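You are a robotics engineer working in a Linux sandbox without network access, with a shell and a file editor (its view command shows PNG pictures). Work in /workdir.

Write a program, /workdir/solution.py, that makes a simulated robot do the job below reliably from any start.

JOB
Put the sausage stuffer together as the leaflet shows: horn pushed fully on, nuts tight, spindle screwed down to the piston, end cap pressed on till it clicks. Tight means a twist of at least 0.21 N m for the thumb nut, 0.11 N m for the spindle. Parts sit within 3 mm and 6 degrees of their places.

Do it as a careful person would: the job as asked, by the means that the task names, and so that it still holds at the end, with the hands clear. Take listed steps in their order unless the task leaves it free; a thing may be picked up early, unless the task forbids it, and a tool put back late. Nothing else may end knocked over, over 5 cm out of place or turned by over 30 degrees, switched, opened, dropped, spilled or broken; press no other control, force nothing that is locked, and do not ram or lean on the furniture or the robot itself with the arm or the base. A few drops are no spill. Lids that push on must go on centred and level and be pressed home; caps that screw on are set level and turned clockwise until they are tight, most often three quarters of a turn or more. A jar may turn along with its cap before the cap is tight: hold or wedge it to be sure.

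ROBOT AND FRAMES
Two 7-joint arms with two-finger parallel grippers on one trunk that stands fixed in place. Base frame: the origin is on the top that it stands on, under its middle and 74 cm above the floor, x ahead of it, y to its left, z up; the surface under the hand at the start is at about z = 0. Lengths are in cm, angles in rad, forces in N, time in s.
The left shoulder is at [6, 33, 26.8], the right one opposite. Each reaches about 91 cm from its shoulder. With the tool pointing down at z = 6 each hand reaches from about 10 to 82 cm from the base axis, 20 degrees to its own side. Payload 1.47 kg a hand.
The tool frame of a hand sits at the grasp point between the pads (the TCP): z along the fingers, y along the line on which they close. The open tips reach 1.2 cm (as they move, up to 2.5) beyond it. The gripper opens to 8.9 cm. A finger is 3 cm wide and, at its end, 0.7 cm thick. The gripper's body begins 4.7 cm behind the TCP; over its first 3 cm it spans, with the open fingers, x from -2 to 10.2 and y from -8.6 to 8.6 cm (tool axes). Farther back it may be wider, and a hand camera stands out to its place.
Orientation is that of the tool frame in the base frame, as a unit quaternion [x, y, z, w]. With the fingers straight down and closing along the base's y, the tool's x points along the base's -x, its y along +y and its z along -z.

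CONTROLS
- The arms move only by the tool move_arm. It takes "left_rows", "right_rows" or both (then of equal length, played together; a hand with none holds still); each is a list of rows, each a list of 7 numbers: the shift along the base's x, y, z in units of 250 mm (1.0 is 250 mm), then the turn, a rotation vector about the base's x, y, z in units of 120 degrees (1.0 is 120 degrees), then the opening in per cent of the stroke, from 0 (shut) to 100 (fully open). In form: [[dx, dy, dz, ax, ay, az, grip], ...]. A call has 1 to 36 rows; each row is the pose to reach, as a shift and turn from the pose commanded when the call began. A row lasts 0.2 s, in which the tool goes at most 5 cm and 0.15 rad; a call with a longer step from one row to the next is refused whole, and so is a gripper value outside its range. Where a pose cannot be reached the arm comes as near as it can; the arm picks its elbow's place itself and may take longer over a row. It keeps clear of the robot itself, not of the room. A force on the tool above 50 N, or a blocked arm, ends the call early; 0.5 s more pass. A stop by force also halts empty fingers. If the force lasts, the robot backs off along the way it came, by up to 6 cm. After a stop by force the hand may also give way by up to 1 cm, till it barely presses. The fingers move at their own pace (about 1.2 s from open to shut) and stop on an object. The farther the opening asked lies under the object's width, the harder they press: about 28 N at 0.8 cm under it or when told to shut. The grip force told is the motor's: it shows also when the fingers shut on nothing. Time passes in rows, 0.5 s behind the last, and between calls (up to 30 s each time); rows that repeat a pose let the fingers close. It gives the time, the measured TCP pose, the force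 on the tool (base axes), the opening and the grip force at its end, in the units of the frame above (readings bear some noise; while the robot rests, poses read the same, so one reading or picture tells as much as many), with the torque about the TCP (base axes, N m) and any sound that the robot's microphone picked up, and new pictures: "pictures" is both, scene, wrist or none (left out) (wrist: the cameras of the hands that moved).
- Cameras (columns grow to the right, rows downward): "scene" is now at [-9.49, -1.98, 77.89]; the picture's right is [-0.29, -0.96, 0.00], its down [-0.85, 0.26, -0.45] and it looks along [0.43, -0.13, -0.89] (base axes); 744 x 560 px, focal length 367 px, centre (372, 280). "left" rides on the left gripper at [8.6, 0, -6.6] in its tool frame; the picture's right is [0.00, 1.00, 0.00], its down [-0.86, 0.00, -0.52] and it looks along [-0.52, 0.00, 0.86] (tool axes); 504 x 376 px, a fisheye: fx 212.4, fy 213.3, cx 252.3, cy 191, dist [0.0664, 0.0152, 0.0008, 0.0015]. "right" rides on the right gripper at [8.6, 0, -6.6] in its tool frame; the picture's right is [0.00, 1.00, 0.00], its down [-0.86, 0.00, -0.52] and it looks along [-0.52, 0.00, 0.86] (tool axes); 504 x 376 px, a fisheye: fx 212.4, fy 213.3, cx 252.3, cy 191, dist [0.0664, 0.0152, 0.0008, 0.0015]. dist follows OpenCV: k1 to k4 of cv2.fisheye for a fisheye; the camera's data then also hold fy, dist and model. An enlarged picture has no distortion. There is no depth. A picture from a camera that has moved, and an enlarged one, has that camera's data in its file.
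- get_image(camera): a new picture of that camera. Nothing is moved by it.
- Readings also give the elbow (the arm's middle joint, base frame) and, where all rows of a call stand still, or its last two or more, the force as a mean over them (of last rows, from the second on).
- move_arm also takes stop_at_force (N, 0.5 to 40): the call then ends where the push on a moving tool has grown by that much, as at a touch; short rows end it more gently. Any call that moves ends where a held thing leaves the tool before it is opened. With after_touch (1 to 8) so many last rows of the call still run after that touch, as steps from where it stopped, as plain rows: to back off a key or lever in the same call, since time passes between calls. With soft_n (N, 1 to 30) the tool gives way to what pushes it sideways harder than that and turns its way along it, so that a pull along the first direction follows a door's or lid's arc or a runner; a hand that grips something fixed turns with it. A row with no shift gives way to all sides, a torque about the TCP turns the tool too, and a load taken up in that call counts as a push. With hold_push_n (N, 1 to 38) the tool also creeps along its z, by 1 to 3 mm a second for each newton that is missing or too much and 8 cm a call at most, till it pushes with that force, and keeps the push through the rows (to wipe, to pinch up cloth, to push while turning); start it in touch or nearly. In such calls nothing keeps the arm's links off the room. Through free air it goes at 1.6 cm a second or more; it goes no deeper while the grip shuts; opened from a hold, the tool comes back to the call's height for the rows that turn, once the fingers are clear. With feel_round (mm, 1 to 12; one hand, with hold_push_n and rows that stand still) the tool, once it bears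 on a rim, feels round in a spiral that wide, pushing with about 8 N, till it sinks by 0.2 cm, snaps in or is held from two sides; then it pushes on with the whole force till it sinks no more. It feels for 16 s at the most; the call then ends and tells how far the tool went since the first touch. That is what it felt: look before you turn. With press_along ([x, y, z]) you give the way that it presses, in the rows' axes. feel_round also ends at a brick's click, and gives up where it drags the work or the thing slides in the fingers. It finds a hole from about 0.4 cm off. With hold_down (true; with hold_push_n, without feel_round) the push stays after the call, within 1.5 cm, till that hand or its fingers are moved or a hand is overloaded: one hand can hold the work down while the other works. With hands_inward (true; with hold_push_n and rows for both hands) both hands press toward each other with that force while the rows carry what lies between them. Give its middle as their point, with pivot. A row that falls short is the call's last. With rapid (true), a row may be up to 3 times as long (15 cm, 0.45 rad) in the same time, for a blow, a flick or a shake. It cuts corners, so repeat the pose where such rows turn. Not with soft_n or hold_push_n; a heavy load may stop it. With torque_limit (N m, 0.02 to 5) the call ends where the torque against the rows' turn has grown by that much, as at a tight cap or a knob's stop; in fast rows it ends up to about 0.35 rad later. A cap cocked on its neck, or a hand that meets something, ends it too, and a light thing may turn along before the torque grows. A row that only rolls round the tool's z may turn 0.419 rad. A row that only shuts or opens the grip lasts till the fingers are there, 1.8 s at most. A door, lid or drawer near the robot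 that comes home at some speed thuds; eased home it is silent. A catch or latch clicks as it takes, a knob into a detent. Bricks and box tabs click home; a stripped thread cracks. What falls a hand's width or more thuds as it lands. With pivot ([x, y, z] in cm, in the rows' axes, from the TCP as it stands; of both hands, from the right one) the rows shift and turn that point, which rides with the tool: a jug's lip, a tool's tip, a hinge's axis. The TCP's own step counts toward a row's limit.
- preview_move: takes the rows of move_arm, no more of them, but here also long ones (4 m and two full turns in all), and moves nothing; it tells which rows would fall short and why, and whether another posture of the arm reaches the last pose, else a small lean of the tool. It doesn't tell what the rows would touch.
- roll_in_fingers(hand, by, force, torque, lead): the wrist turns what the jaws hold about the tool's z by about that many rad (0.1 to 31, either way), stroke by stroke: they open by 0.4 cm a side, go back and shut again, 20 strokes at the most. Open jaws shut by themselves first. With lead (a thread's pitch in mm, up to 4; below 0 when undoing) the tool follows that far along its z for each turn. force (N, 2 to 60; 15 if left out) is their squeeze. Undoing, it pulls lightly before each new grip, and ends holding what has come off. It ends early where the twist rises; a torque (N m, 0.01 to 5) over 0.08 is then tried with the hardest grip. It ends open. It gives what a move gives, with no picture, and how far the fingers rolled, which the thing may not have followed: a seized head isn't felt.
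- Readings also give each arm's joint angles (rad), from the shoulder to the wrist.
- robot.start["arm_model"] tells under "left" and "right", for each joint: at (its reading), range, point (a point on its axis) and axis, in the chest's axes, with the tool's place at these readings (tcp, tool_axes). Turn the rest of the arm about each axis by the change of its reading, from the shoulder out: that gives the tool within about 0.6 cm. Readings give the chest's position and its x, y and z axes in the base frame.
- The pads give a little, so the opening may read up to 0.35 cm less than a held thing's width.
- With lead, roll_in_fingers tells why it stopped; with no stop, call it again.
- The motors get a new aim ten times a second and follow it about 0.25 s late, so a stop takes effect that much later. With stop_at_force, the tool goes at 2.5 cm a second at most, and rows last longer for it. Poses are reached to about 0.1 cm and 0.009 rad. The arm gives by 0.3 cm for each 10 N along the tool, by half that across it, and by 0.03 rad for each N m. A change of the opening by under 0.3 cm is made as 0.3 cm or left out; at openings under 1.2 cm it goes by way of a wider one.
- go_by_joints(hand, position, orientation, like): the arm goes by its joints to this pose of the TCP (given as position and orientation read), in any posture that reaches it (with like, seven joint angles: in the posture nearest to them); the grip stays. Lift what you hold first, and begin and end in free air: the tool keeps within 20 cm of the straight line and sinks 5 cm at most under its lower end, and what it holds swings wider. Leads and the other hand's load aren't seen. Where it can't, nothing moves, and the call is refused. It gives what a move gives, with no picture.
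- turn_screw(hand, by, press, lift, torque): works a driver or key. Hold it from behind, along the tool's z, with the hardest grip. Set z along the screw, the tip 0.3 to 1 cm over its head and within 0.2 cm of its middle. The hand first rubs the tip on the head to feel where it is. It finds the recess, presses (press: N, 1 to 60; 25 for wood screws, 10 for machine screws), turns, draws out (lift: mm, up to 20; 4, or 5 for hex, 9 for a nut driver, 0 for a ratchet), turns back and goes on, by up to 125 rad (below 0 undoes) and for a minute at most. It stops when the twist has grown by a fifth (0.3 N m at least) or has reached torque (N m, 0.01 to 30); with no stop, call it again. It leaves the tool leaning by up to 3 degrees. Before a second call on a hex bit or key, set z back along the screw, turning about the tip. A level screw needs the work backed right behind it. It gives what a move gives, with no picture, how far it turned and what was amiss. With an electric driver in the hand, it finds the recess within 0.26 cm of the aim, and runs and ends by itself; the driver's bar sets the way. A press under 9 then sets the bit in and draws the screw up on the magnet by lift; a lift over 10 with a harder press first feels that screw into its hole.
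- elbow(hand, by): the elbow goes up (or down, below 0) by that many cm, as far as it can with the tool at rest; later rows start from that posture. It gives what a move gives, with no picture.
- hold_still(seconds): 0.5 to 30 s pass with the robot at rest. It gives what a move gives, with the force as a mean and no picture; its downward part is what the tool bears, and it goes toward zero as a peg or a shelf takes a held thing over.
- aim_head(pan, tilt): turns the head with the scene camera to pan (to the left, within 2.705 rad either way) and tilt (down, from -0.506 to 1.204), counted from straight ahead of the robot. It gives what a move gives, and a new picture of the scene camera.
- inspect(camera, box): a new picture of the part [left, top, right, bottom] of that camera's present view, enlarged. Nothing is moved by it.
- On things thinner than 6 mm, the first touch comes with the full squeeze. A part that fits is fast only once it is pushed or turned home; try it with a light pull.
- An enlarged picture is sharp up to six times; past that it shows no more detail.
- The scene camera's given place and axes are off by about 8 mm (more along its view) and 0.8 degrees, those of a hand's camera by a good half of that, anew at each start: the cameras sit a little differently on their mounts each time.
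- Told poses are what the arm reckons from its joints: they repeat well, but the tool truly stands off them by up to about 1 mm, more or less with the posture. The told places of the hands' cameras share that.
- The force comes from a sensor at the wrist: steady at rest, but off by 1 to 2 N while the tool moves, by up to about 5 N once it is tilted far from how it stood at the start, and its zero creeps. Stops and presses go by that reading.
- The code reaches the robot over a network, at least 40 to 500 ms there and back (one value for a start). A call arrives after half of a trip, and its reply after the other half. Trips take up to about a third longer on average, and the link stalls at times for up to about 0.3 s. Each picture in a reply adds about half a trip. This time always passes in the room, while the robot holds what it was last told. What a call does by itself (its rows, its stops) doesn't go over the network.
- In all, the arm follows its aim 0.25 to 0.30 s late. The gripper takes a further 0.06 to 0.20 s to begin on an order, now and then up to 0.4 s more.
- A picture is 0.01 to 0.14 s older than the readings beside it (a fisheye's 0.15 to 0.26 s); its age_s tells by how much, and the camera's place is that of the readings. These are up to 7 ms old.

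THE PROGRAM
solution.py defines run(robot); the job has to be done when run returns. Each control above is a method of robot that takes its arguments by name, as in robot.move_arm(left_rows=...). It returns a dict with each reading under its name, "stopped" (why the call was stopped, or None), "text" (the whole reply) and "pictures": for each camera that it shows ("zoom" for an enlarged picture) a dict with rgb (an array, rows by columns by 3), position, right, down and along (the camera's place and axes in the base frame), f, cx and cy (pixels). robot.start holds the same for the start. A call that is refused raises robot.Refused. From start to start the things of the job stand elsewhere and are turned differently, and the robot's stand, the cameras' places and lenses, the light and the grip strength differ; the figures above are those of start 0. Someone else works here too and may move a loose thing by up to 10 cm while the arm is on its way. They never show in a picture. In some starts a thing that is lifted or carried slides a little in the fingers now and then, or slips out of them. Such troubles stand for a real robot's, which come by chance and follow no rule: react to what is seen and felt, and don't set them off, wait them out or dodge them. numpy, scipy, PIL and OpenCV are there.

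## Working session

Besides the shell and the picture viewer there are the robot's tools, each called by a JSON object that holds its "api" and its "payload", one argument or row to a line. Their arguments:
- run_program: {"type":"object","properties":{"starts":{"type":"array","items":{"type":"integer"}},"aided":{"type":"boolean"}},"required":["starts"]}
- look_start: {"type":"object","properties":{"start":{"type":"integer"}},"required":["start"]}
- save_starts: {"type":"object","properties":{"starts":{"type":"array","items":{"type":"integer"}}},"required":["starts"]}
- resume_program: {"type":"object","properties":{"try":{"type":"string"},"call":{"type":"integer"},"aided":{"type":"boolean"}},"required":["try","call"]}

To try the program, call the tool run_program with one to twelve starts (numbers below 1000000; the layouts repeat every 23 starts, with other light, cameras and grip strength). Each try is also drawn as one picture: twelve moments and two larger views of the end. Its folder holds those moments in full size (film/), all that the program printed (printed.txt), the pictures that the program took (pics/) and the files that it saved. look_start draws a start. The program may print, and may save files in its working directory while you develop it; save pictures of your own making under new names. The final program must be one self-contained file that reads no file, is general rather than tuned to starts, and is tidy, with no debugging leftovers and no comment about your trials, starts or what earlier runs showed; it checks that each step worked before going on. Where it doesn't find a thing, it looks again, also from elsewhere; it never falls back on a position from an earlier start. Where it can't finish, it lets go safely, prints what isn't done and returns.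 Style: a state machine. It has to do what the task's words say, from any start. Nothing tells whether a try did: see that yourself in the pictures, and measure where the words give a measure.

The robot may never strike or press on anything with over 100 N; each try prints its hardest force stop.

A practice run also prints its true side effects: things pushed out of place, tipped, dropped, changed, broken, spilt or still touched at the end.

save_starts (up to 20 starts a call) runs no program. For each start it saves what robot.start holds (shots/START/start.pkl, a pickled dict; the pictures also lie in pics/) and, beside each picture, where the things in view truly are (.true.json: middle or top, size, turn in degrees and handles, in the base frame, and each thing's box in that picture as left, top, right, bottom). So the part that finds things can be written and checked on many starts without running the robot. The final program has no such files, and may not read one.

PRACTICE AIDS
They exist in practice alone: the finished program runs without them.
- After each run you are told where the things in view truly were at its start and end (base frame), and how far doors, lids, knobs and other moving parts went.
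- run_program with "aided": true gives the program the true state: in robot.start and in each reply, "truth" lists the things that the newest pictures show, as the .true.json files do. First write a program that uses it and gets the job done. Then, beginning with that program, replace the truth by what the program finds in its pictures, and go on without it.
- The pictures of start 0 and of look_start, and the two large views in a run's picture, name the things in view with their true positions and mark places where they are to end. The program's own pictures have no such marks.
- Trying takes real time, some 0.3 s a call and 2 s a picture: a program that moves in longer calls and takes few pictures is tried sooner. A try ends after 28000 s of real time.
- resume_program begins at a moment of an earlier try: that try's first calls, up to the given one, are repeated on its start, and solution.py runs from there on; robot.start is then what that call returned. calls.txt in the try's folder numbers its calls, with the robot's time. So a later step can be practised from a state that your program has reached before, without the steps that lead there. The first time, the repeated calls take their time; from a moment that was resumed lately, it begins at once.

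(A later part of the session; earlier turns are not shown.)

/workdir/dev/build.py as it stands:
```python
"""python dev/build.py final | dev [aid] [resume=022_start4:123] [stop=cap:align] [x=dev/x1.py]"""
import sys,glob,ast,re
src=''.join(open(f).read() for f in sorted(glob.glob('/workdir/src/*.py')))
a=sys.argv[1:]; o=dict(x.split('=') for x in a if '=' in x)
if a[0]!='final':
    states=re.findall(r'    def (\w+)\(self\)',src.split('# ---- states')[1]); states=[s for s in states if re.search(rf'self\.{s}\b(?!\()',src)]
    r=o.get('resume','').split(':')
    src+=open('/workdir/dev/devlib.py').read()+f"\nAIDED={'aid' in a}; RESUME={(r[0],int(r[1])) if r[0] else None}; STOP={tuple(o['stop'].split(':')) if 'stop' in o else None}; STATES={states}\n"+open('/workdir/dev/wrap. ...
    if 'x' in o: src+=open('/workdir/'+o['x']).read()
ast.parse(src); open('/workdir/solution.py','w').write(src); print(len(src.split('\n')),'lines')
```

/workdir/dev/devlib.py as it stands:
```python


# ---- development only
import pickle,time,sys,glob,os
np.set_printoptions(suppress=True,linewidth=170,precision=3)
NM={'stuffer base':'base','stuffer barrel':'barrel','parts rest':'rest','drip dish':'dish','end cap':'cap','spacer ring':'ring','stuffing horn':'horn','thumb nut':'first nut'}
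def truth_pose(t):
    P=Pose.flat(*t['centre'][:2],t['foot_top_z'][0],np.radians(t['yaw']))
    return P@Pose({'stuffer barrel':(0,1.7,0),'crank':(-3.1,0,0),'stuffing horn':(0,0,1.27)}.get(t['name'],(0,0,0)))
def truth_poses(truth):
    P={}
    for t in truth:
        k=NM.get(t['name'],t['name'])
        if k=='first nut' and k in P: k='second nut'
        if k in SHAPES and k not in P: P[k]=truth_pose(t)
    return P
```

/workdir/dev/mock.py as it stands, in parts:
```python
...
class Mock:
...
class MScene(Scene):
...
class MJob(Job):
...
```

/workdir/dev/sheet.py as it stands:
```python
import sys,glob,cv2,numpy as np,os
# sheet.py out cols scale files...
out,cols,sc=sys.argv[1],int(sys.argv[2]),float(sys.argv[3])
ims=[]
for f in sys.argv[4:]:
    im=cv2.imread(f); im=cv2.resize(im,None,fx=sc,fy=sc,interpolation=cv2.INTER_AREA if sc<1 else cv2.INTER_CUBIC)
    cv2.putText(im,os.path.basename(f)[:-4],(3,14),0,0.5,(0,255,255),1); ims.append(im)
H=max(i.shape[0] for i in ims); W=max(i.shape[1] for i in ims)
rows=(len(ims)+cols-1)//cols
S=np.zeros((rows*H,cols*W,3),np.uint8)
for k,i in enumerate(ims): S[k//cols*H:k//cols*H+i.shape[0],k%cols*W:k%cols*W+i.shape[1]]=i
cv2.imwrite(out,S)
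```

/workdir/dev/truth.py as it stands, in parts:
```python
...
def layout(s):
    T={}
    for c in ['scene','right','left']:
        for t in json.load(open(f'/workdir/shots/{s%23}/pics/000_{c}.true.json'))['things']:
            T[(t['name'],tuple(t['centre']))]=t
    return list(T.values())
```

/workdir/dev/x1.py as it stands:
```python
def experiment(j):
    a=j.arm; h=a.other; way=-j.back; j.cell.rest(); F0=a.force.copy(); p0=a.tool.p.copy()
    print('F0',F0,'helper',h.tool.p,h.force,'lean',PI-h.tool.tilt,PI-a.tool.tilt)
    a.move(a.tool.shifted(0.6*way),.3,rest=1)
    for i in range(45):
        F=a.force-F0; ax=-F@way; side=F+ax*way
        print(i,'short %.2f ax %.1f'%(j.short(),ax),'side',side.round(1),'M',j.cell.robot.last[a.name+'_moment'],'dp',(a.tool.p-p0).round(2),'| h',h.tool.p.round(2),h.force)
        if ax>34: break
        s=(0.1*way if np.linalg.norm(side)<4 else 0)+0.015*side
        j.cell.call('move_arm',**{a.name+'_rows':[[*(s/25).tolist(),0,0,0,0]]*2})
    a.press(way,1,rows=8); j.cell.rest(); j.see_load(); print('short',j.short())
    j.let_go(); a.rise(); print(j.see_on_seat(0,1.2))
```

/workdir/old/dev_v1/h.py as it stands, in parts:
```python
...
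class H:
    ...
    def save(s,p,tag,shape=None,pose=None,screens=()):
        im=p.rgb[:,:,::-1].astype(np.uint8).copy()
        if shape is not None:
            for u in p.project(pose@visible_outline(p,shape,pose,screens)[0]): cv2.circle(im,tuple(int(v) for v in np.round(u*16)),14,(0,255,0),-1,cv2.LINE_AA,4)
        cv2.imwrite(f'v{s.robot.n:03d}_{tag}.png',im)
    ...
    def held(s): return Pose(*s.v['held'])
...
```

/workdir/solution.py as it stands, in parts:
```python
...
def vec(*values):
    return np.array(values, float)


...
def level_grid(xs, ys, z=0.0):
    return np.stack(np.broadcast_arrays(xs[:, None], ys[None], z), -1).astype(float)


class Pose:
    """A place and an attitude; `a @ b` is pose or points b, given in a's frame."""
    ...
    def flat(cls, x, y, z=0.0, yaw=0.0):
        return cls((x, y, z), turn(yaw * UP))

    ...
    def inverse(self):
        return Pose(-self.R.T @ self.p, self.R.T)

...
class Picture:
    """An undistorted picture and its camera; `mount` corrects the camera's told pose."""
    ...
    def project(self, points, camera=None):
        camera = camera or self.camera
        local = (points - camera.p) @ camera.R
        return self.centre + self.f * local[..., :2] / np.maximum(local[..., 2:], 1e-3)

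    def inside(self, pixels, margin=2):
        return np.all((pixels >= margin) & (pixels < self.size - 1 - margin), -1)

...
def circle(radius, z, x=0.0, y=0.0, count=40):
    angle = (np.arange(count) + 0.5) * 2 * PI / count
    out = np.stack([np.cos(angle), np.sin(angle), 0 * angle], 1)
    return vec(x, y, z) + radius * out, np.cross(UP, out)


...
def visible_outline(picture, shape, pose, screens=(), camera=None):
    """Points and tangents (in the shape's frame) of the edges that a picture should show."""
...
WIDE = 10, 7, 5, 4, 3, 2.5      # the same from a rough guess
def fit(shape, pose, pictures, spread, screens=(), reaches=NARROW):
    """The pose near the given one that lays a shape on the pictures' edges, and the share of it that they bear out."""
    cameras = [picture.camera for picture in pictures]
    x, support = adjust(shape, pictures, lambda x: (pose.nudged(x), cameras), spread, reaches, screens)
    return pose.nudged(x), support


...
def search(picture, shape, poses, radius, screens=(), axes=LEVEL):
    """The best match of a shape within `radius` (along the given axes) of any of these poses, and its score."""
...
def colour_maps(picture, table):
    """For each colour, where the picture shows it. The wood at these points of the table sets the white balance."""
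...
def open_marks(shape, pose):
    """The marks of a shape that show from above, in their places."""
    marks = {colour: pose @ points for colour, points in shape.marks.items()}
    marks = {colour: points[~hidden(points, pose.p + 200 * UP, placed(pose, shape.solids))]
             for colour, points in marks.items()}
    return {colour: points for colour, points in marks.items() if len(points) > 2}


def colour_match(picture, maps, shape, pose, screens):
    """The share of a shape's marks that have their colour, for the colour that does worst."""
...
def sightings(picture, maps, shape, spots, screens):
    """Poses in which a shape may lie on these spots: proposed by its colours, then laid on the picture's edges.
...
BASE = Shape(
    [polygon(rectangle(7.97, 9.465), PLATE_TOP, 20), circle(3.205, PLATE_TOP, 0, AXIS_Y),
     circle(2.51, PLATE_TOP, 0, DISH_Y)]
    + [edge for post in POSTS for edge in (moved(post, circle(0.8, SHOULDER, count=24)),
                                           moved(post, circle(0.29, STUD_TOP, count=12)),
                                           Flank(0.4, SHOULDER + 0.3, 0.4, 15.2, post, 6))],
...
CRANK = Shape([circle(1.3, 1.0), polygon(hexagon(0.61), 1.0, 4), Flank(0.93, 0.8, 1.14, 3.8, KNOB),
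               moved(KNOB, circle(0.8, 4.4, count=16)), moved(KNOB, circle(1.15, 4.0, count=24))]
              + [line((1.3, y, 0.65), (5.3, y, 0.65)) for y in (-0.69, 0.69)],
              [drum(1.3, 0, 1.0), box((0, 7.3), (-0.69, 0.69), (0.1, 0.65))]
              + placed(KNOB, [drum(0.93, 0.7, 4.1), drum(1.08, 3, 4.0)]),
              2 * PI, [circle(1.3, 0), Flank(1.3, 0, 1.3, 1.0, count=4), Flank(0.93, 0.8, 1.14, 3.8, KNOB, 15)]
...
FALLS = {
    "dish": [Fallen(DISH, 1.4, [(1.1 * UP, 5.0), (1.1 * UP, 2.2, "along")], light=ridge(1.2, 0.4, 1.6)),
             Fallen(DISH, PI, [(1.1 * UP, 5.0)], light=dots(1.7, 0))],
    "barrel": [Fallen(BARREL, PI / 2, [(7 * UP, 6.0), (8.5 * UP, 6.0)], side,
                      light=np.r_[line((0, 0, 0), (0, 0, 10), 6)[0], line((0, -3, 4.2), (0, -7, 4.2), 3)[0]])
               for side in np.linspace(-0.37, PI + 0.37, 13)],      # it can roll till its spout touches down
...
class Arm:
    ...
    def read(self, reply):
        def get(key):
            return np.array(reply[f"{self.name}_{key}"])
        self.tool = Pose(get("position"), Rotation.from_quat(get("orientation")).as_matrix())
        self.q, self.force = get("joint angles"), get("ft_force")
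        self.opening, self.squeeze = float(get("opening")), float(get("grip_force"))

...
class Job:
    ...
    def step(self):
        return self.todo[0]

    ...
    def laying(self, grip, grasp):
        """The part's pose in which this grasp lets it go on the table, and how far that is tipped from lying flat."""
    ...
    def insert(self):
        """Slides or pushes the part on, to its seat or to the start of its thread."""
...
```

```bash
cd /workdir; cat > dev/t34.py <<'E'
import sys, json, time; sys.path.insert(0,'/workdir')
import numpy as np, cv2
from PIL import Image
from solution import *
P='runs/056_start215/pics/'
def load(n):
    d=json.load(open(P+n+'.json')); d['rgb']=np.array(Image.open(P+n+'.png').convert('RGB')); return d
spots=level_grid(np.arange(24,50,0.4),np.arange(22,48,0.4)).reshape(-1,3)
outs=[]
for n in '623 650 651 652 653 659 663 702 707 713 735 746 758'.split():
    p=Picture(load(n+'_zoom'))
    sp=spots[p.inside(p.project(spots))]
    maps=colour_maps(p,sp[::7])
    im=p.rgb.copy(); row=[]
    for i,shape in enumerate([CRANK]+FALLS['crank']):
        r=[(s*colour_match(p,maps,shape,pose,[]),s,pose) for pose,s in sightings(p,maps,shape,sp,[])]
        if r:
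            sc,s,pose=max(r,key=lambda x:x[0]); row.append(f'{i}:{sc:.2f}/{s:.2f} {pose.p[:2].round(1)} {np.degrees(pose.yaw):.0f}')
            if i==3:
                for q in p.project(pose@visible_outline(p,shape,pose)[0]): cv2.circle(im,tuple(int(v) for v in q),1,(0,255,0),-1)
                for c,pts in open_marks(shape,pose).items():
                    for q in p.project(pts): cv2.circle(im,tuple(int(v) for v in q),1,(255,0,0),-1)
    print(n,row); Image.fromarray(im).save(f'pics/d_{n}.png')
print(FALLS['crank'][2].lies.p, FALLS['crank'][2].marks)
E
python dev/t34.py; python dev/sheet.py pics/s.png 4 0.9 pics/d_6{23,51,52,59,63}.png pics/d_7{02,07,35,46,58}.png
```

```text
623 ['1:0.02/0.40 [36.9 37.6] -65', '2:0.00/0.21 [36.6 37.8] -93', '3:0.73/0.76 [37.1 37. ] -121']
650 ['1:0.14/0.28 [38.8 37.2] -112', '2:0.12/0.40 [39.4 38.3] -142', '3:0.78/0.80 [37.3 36.6] -120']
651 ['1:0.10/0.29 [38.1 37.3] -119', '2:0.13/0.41 [39.4 38.3] -142', '3:0.80/0.82 [37.3 36.6] -120']
652 ['1:0.10/0.27 [38.  37.3] -120', '2:0.12/0.37 [39.4 38.3] -141', '3:0.76/0.78 [37.3 36.6] -120']
653 ['1:0.10/0.25 [38.  37.3] -120', '2:0.12/0.39 [39.4 38.3] -142', '3:0.76/0.77 [37.3 36.6] -120']
659 ['0:0.09/0.25 [37.6 39.6] -107', '3:0.55/0.56 [36.8 36.7] -121']
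663 ['1:0.00/0.36 [36.6 35.3] -119', '2:0.17/0.34 [36.9 36.9] -126', '3:0.62/0.75 [36.8 36.8] -120']
702 ['3:0.63/0.64 [36.8 36.7] -121']
707 ['1:0.11/0.23 [39.8 37.3] -126', '2:0.14/0.33 [39.9 37.7] -156', '3:0.46/0.53 [37.4 36.6] -120']
713 ['3:0.69/0.69 [37.2 35.9] -120']
735 ['0:0.06/0.17 [36.8 37.5] -163', '1:0.10/0.15 [33.4 36.2] -138', '2:0.08/0.15 [33.8 36.9] 169', '3:0.57/0.57 [37.  36.1] -121']
746 ['3:0.53/0.56 [36.7 35.9] -120']
758 ['3:0.42/0.52 [36.8 35.7] -119']
[-1.55763032e+00 -8.32667268e-17  7.27463968e+00] {'black': array([[ 0.89007775, -0.4       ,  1.88214617],
       [ 2.28657073, -0.4       ,  2.18117825],
       [ 0.89007775,  0.4       ,  1.88214617],
       [ 2.28657073,  0.4       ,  2.18117825]]), 'light': array([[-1.25838182e+00, -5.00000000e-01,  8.54586084e+00],
       [-8.59383827e-01, -5.00000000e-01,  8.57415572e+00],
       [-1.25838182e+00, -1.01590412e-16,  8.64586084e+00],
       [-8.59383827e-01, -1.26021993e-16,  8.67415572e+00],
       [-1.25838182e+00,  5.00000000e-01,  8.54586084e+00],
       [-8.59383827e-01,  5.00000000e-01,  8.57415572e+00]])}
```

View /workdir/pics/s.png

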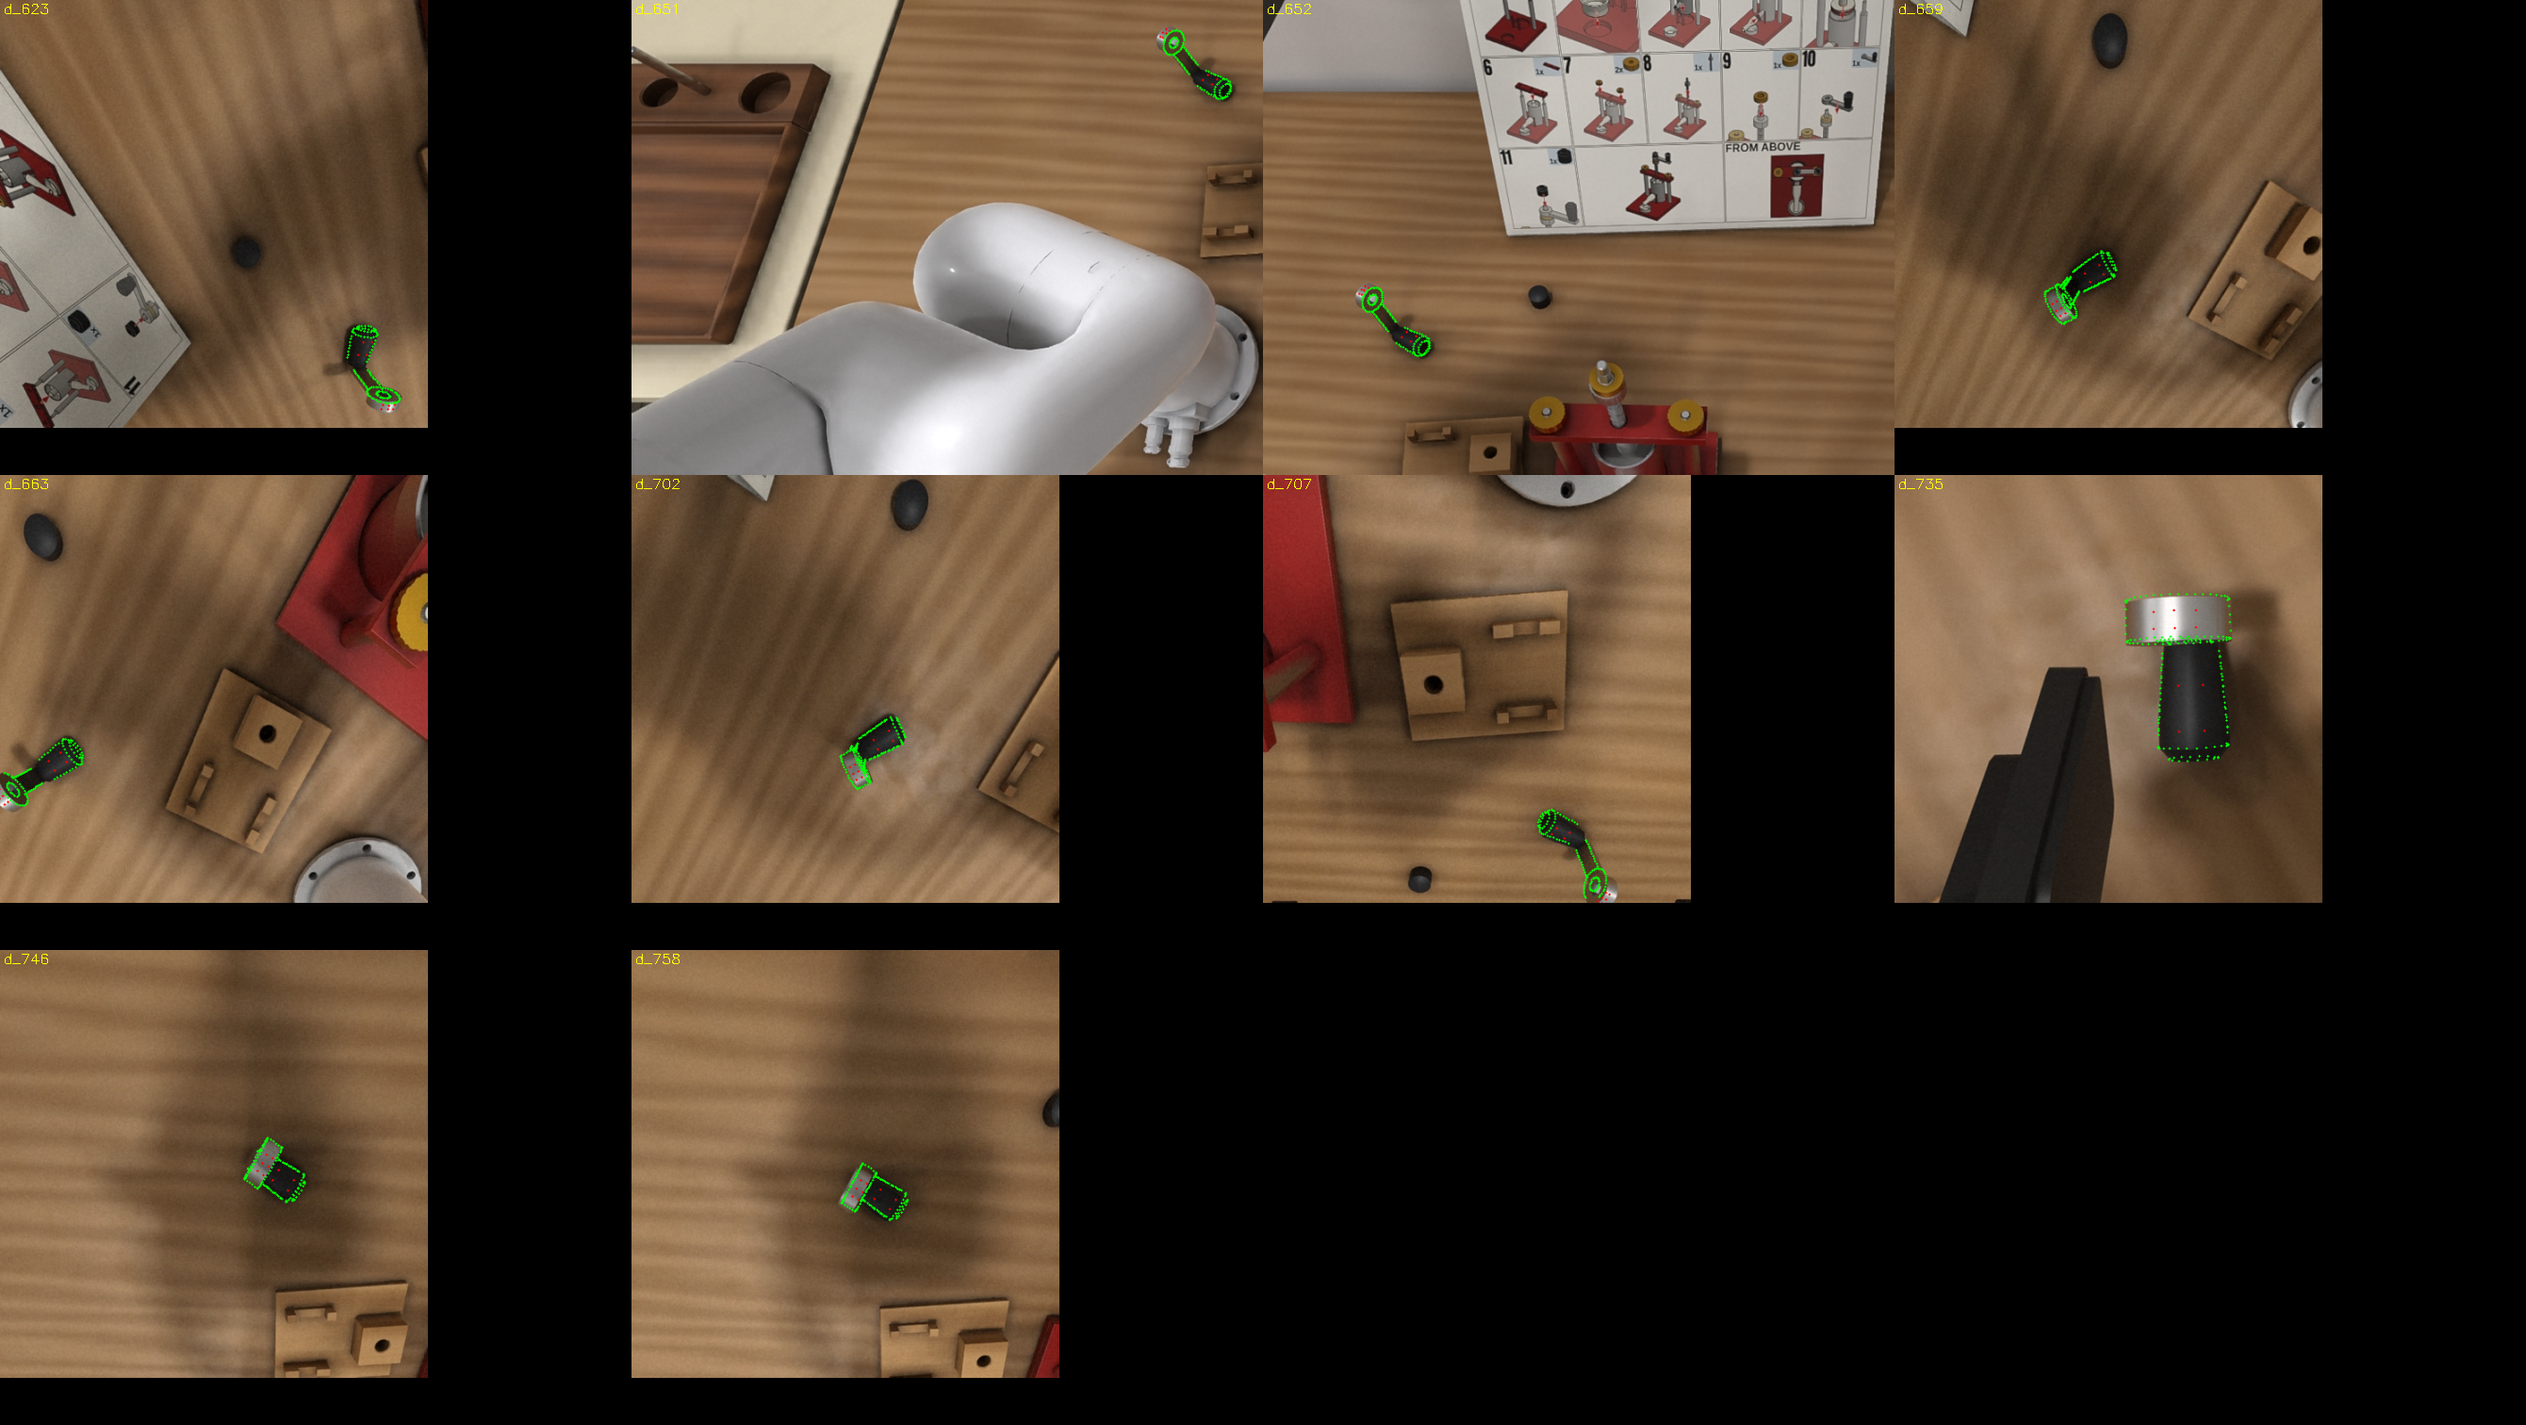

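```bash
cd /workdir; cat dev/mock.py
```

```text
"""Kinematic mock: checks planning on all layouts.  python dev/mock.py [starts]"""
import sys
for f in ('src/a_geometry','src/b_pictures','src/c_parts','src/d_kinematics','src/e_arm','src/f_scene','src/g_job','dev/devlib'): exec(compile(open(f'/workdir/{f}.py').read(),f,'exec'))
sys.path.insert(0,'/workdir/dev'); from truth import layout
class Mock:
    class Refused(Exception): pass
    def __init__(s,n):
        s.start=pickle.load(open(f'/workdir/shots/{n%23}/start.pkl','rb')); s.r=dict(s.start); s.legs=0; s.t=0
        s.ch={h:Chain(s.start['arm_model'][h],np.array(s.start['chest position']),1 if h=='right' else -1) for h in HANDS}
        s.width=None
        for h in HANDS: s.setq(h,np.array(s.r[f'{h}_joint angles']))
    def setq(s,h,q):
        P=s.ch[h].pose(q); s.r[f'{h}_joint angles']=q; s.r[f'{h}_position']=P.p; s.r[f'{h}_orientation']=Rotation.from_matrix(P.R).as_quat()
    def out(s,**k): return {**s.r,'stopped':None,'text':'',**k}
    def go_by_joints(s,hand,position,like,orientation): s.setq(hand,np.array(like)); s.legs+=1; return s.out()
    def hold_still(s,seconds): return s.out()
    def aim_head(s,**k): return s.out()
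    def roll_in_fingers(s,hand,**k): return s.out(stopped='torque')
    def move_arm(s,left_rows=None,right_rows=None,**o):
        h='left' if left_rows else 'right'; rows=np.array(left_rows or right_rows); ch=s.ch[h]; q=s.r[f'{h}_joint angles'].copy(); P=ch.pose(q)
        d=np.diff(np.r_[np.zeros((1,7)),rows],axis=0); assert len(rows)<=36 and np.linalg.norm(d[:,:3],axis=1).max()<=.2001 and np.linalg.norm(d[:,3:6],axis=1).max()<=.15/2.094
        for r in rows:
            p=P.p+25*r[:3]; R=turn(r[3:6]*2*PI/3)@P.R
            for _ in range(6):
                pts,ax,at,has=[a[0] for a in ch.forward(q[None])]
                q+=np.linalg.pinv(np.c_[np.cross(ax,at-pts),ax].T)@np.r_[p-at,turn_of(R@has.T)]
            if ch.slack(q)<0: print('   LIMIT',h,q.round(2))
        s.setq(h,q); g=rows[-1,6]/100*STROKE; s.r[f'{h}_opening']=max(g,s.width()) if g<s.width() else g; s.r[f'{h}_grip_force']=28*(g<s.width())
        return s.out()
class MScene(Scene):
    def clear_view(s):
        if s.cell.table is None: s.cell.set_table(find_table(Picture(s.cell.robot.start['pictures']['scene'])))
        super().clear_view()
    def overview(s): pass
    def survey(s,p):
        if not s.poses: s.poses=dict(s.truth)
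        b=s.cell.body(); feet=[a.chain.foot for a in s.cell.arms.values()]
        s.lost={k:None for k in s.lost if k not in('base','leaflet') and (not s.anchored or min(np.linalg.norm(s.truth[k].p-f) for f in feet)<20)}
        s.doubt=1e-6+sum(s.nearness(s.truth[k].p,3) for k in s.lost)
    def examine(s,p,scr):
        a=s.looker; px=lens_pixels(a.lens,a.camera.inverse()@np.array([s.truth[k].p for k in s.lost])); 
        for k,u in zip(list(s.lost),px):
            if np.linalg.norm(s.truth[k].p-s.target)<12: print('   hunt',k,a.name,'px',u.round(),'dist',np.linalg.norm(a.camera.p-s.truth[k].p).round(),'hidden',hidden(s.truth[k].p[None]+UP,a.camera.p,scr)); del s.lost[k]
        s.doubt=1e-6+sum(s.nearness(s.truth[k].p,3) for k in s.lost)
    def most_doubtful(s): s.target=super().most_doubtful(); return s.target
class MJob(Job):
    def see(s,shape,poses,*a,**k): return poses[0],1.
    def see_on_seat(s,*a): return 0.
    def calibrate(s):
        global adjust
        adjust=lambda *a:(np.zeros(12),1.); Arm.look=lambda a,p:(setattr(s.scene,'looker',a),type('P',(),{'told':a.camera}))[1]
        return super().calibrate()
    def brace(s):
        try: return super().brace()
        except Trouble as e:
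            if 'bear' in str(e): return s.align
            raise
    def insert(s):
        s.arm.move(s.aim(s.step.travel)); s.engaged=True; return s.screw if s.step.pitch else s.release
    def take(s):
        c=s.rate_taking(s.arm,s.grip,[s.scene.poses[s.step.name]@s.grasp])[0][0]; t=s.scene.poses[s.step.name]@s.grasp; lean=tool_lean(t)
        s.log.append(f"{s.step.name[:6]}:{s.arm.name[0]}"+(f"/{lean:.2f}" if lean>.05 else '')+(f"(c{c-6*lean:.0f})" if c-6*lean>3 else ''))
        if len(s.log)>24: print('LOOP',' '.join(s.log)); return None
        return super().take()
    def carry(s):
        c=s.rate_putting(s.arm,[s.held.inverse()])[0][0]
        if c>4: s.log.append(f'[put c{c:.0f}]')
        return super().carry()
if __name__=='__main__':
  for a in sys.argv[1:] or range(23):
    n=int(a); t0=time.time(); r=Mock(n); j=MJob(r); j.scene=MScene(j.cell); j.log=[]; r.width=lambda:j.grip.width
    j.scene.truth=truth_poses(layout(n))
    if n>=23:
        rng=np.random.default_rng(n)
        for k in rng.permutation([k for k in SHAPES if k not in('base','leaflet','horn','spindle')])[:4]:
            for _ in range(50):
                P=j.scene.truth[k].shifted(heading(rng.uniform(0,7))*rng.uniform(4,10)); j.scene.poses=j.scene.truth; pts=P@SHAPES[k].outline(50*UP)[0]
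                T=find_table(Picture(r.start['pictures']['scene'])) if not hasattr(r,'T') else r.T; r.T=T
                if Solids(j.scene.solids(k,*(('horn','spindle') if k=='rest' else ()))+MAST+[drum(6.3,0,30,6,33),drum(6.3,0,30,6,-33)]).distance(pts).min()>2 and (np.abs(T.inverse()@pts)[:,:2]<vec(*TABLE_HALF)-4).all() and pts[:,0].min()>3: j.scene.move(k,P); break
        j.scene.poses={}
    print("==",n); j.run(); print("  ",n,' '.join(j.log),'legs',r.legs,'cpu',round(time.time()-t0),flush=True)
```

```bash
cd /workdir; cat > dev/t35.py <<'E'
import sys; sys.argv=sys.argv[:1]+sys.argv[1:]
src=open('/workdir/dev/mock.py').read().split("if __name__")[0]; exec(src)
for n in map(int,sys.argv[1:]):
    r=Mock(n); j=MJob(r); j.scene=MScene(j.cell); j.log=[]; r.width=lambda:j.grip.width
    j.scene.truth=truth_poses(layout(n)); c=j.scene.truth['crank']
    j.scene.truth['crank']=(Pose.flat(37,36.1,0,-2.1) if n==8 else Pose.flat(*(c@vec(3,0,0))[:2],0,n*1.3))@FALLS['crank'][2].lies
    j.scene.tumbled.add('crank')
    old=j.lay_down
    def ld(): print('   tipped',round(j.laying(j.grip,j.held.inverse())[1],2),j.step.name); old()
    j.lay_down=ld
    print('==',n); j.run(); print(' '.join(j.log[-5:]))
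E
for n in 8 0 3; do OMP_NUM_THREADS=1 python dev/t35.py $n > /tmp/t35_$n.txt 2>&1 & done
cat > dev/t36.py <<'E'
import sys, json, glob, os, re; sys.path.insert(0,'/workdir')
import numpy as np
from PIL import Image
from solution import *
T={208:(28.9,-17.4,-93),209:(38.4,13.3,-93),210:(22.2,-17.6,4),211:(29.3,4.2,-93),212:(20.7,14,-89),213:(30.8,4.5,-92),214:(29.4,12.2,-83),215:(16.1,10.3,-92),216:(34.7,-10.6,-90),217:(20.5,9.4,-86),218:(39.3,-19.6,-9),219:(29.9,3.9,-87)}
rng=np.random.default_rng(0)
for n,(x,y,a) in T.items():
    run=f'runs/056_start{n}'
    calls=[l.split() for l in open(run+'/calls.txt')]
    ins=[i for i,c in enumerate(calls) if c[3]=='inspect']
    pics=sorted(glob.glob(run+'/pics/*_zoom.png'),key=lambda p:int(os.path.basename(p).split('_')[0]))
    first=[p for i,p in zip(ins,pics) if calls[i-1][3]=='hold_still'][:8]
    row=[]
    for f in first:
        d=json.load(open(f[:-3]+'json')); d['rgb']=np.array(Image.open(f).convert('RGB')); p=Picture(d)
        base=Pose.flat(x+rng.normal()*.8,y+rng.normal()*.8,0,np.radians(a+rng.normal()*.5))
        rough=search(p,BASE,[base],3.5)[0]
        row.append(f"{fit(BASE,rough,[p],(1,1,.5,.01,.01,.05))[1]:.2f}>{fit(BASE,rough,[p],(1,1,1,.02,.02,.05),reaches=WIDE)[1]:.2f}")
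    print(n,*row)
E
python dev/t36.py; wait; cat /tmp/t35_*.txt | grep -v hunt
```

```text
208 0.76>0.76 0.79>0.79 0.82>0.82 0.73>0.73 0.57>0.82 0.88>0.88 0.77>0.77 0.41>0.78
209 0.65>0.65 0.75>0.75 0.72>0.72 0.71>0.71 0.73>0.73 0.70>0.71 0.82>0.82 0.77>0.77
210 0.72>0.72 0.75>0.75 0.79>0.79 0.75>0.75 0.76>0.76 0.79>0.79 0.72>0.72 0.78>0.78
211 0.68>0.68 0.73>0.73 0.78>0.78 0.83>0.83 0.85>0.85 0.76>0.76 0.81>0.81 0.87>0.87
212 0.77>0.77 0.83>0.83 0.80>0.80 0.80>0.80 0.70>0.70 0.65>0.65 0.57>0.57 0.73>0.73
213 0.75>0.75 0.86>0.86 0.85>0.85 0.80>0.80 0.83>0.83 0.77>0.77 0.83>0.82 0.84>0.84
214 0.46>0.65 0.65>0.75 0.71>0.71 0.37>0.70
215 0.73>0.73 0.83>0.83 0.83>0.83 0.81>0.80 0.66>0.66 0.66>0.67 0.71>0.71 0.84>0.84
216 0.77>0.77 0.81>0.81 0.77>0.77 0.73>0.73 0.53>0.83 0.89>0.89 0.73>0.74 0.83>0.83
217 0.76>0.76 0.61>0.86 0.55>0.84 0.43>0.81 0.72>0.72 0.68>0.68 0.72>0.71 0.82>0.82
218 0.73>0.73 0.77>0.77 0.78>0.77 0.75>0.75 0.79>0.79 0.83>0.83 0.54>0.78 0.74>0.75
219 0.81>0.81 0.81>0.81 0.79>0.80 0.78>0.77 0.82>0.82 0.76>0.76 0.78>0.79 0.90>0.90
== 0
   tipped 0.0 horn
   tipped 0.0 piston
   tipped 0.05 crank
The stuffer is put together.
ring:l crank:l/0.50 [put cinf] crank:r cap:r
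== 3
   tipped 0.0 dish
   tipped 0.0 horn
   tipped 0.0 piston
   tipped 0.0 crossbar
   tipped 0.05 crank
The stuffer is put together.
ring:r crank:r/0.50 [put cinf] crank:l cap:l
== 8
   tipped 0.0 horn
   tipped 0.05 crank
The stuffer is put together.
ring:l crank:l/0.50 [put cinf] crank:r cap:r
```

```bash
cd /workdir; python dev/build.py final; cp solution.py old/final_057.py; rm -rf /tmp/src_057; cp -r src /tmp/src_057
```

```text
2329 lines
```

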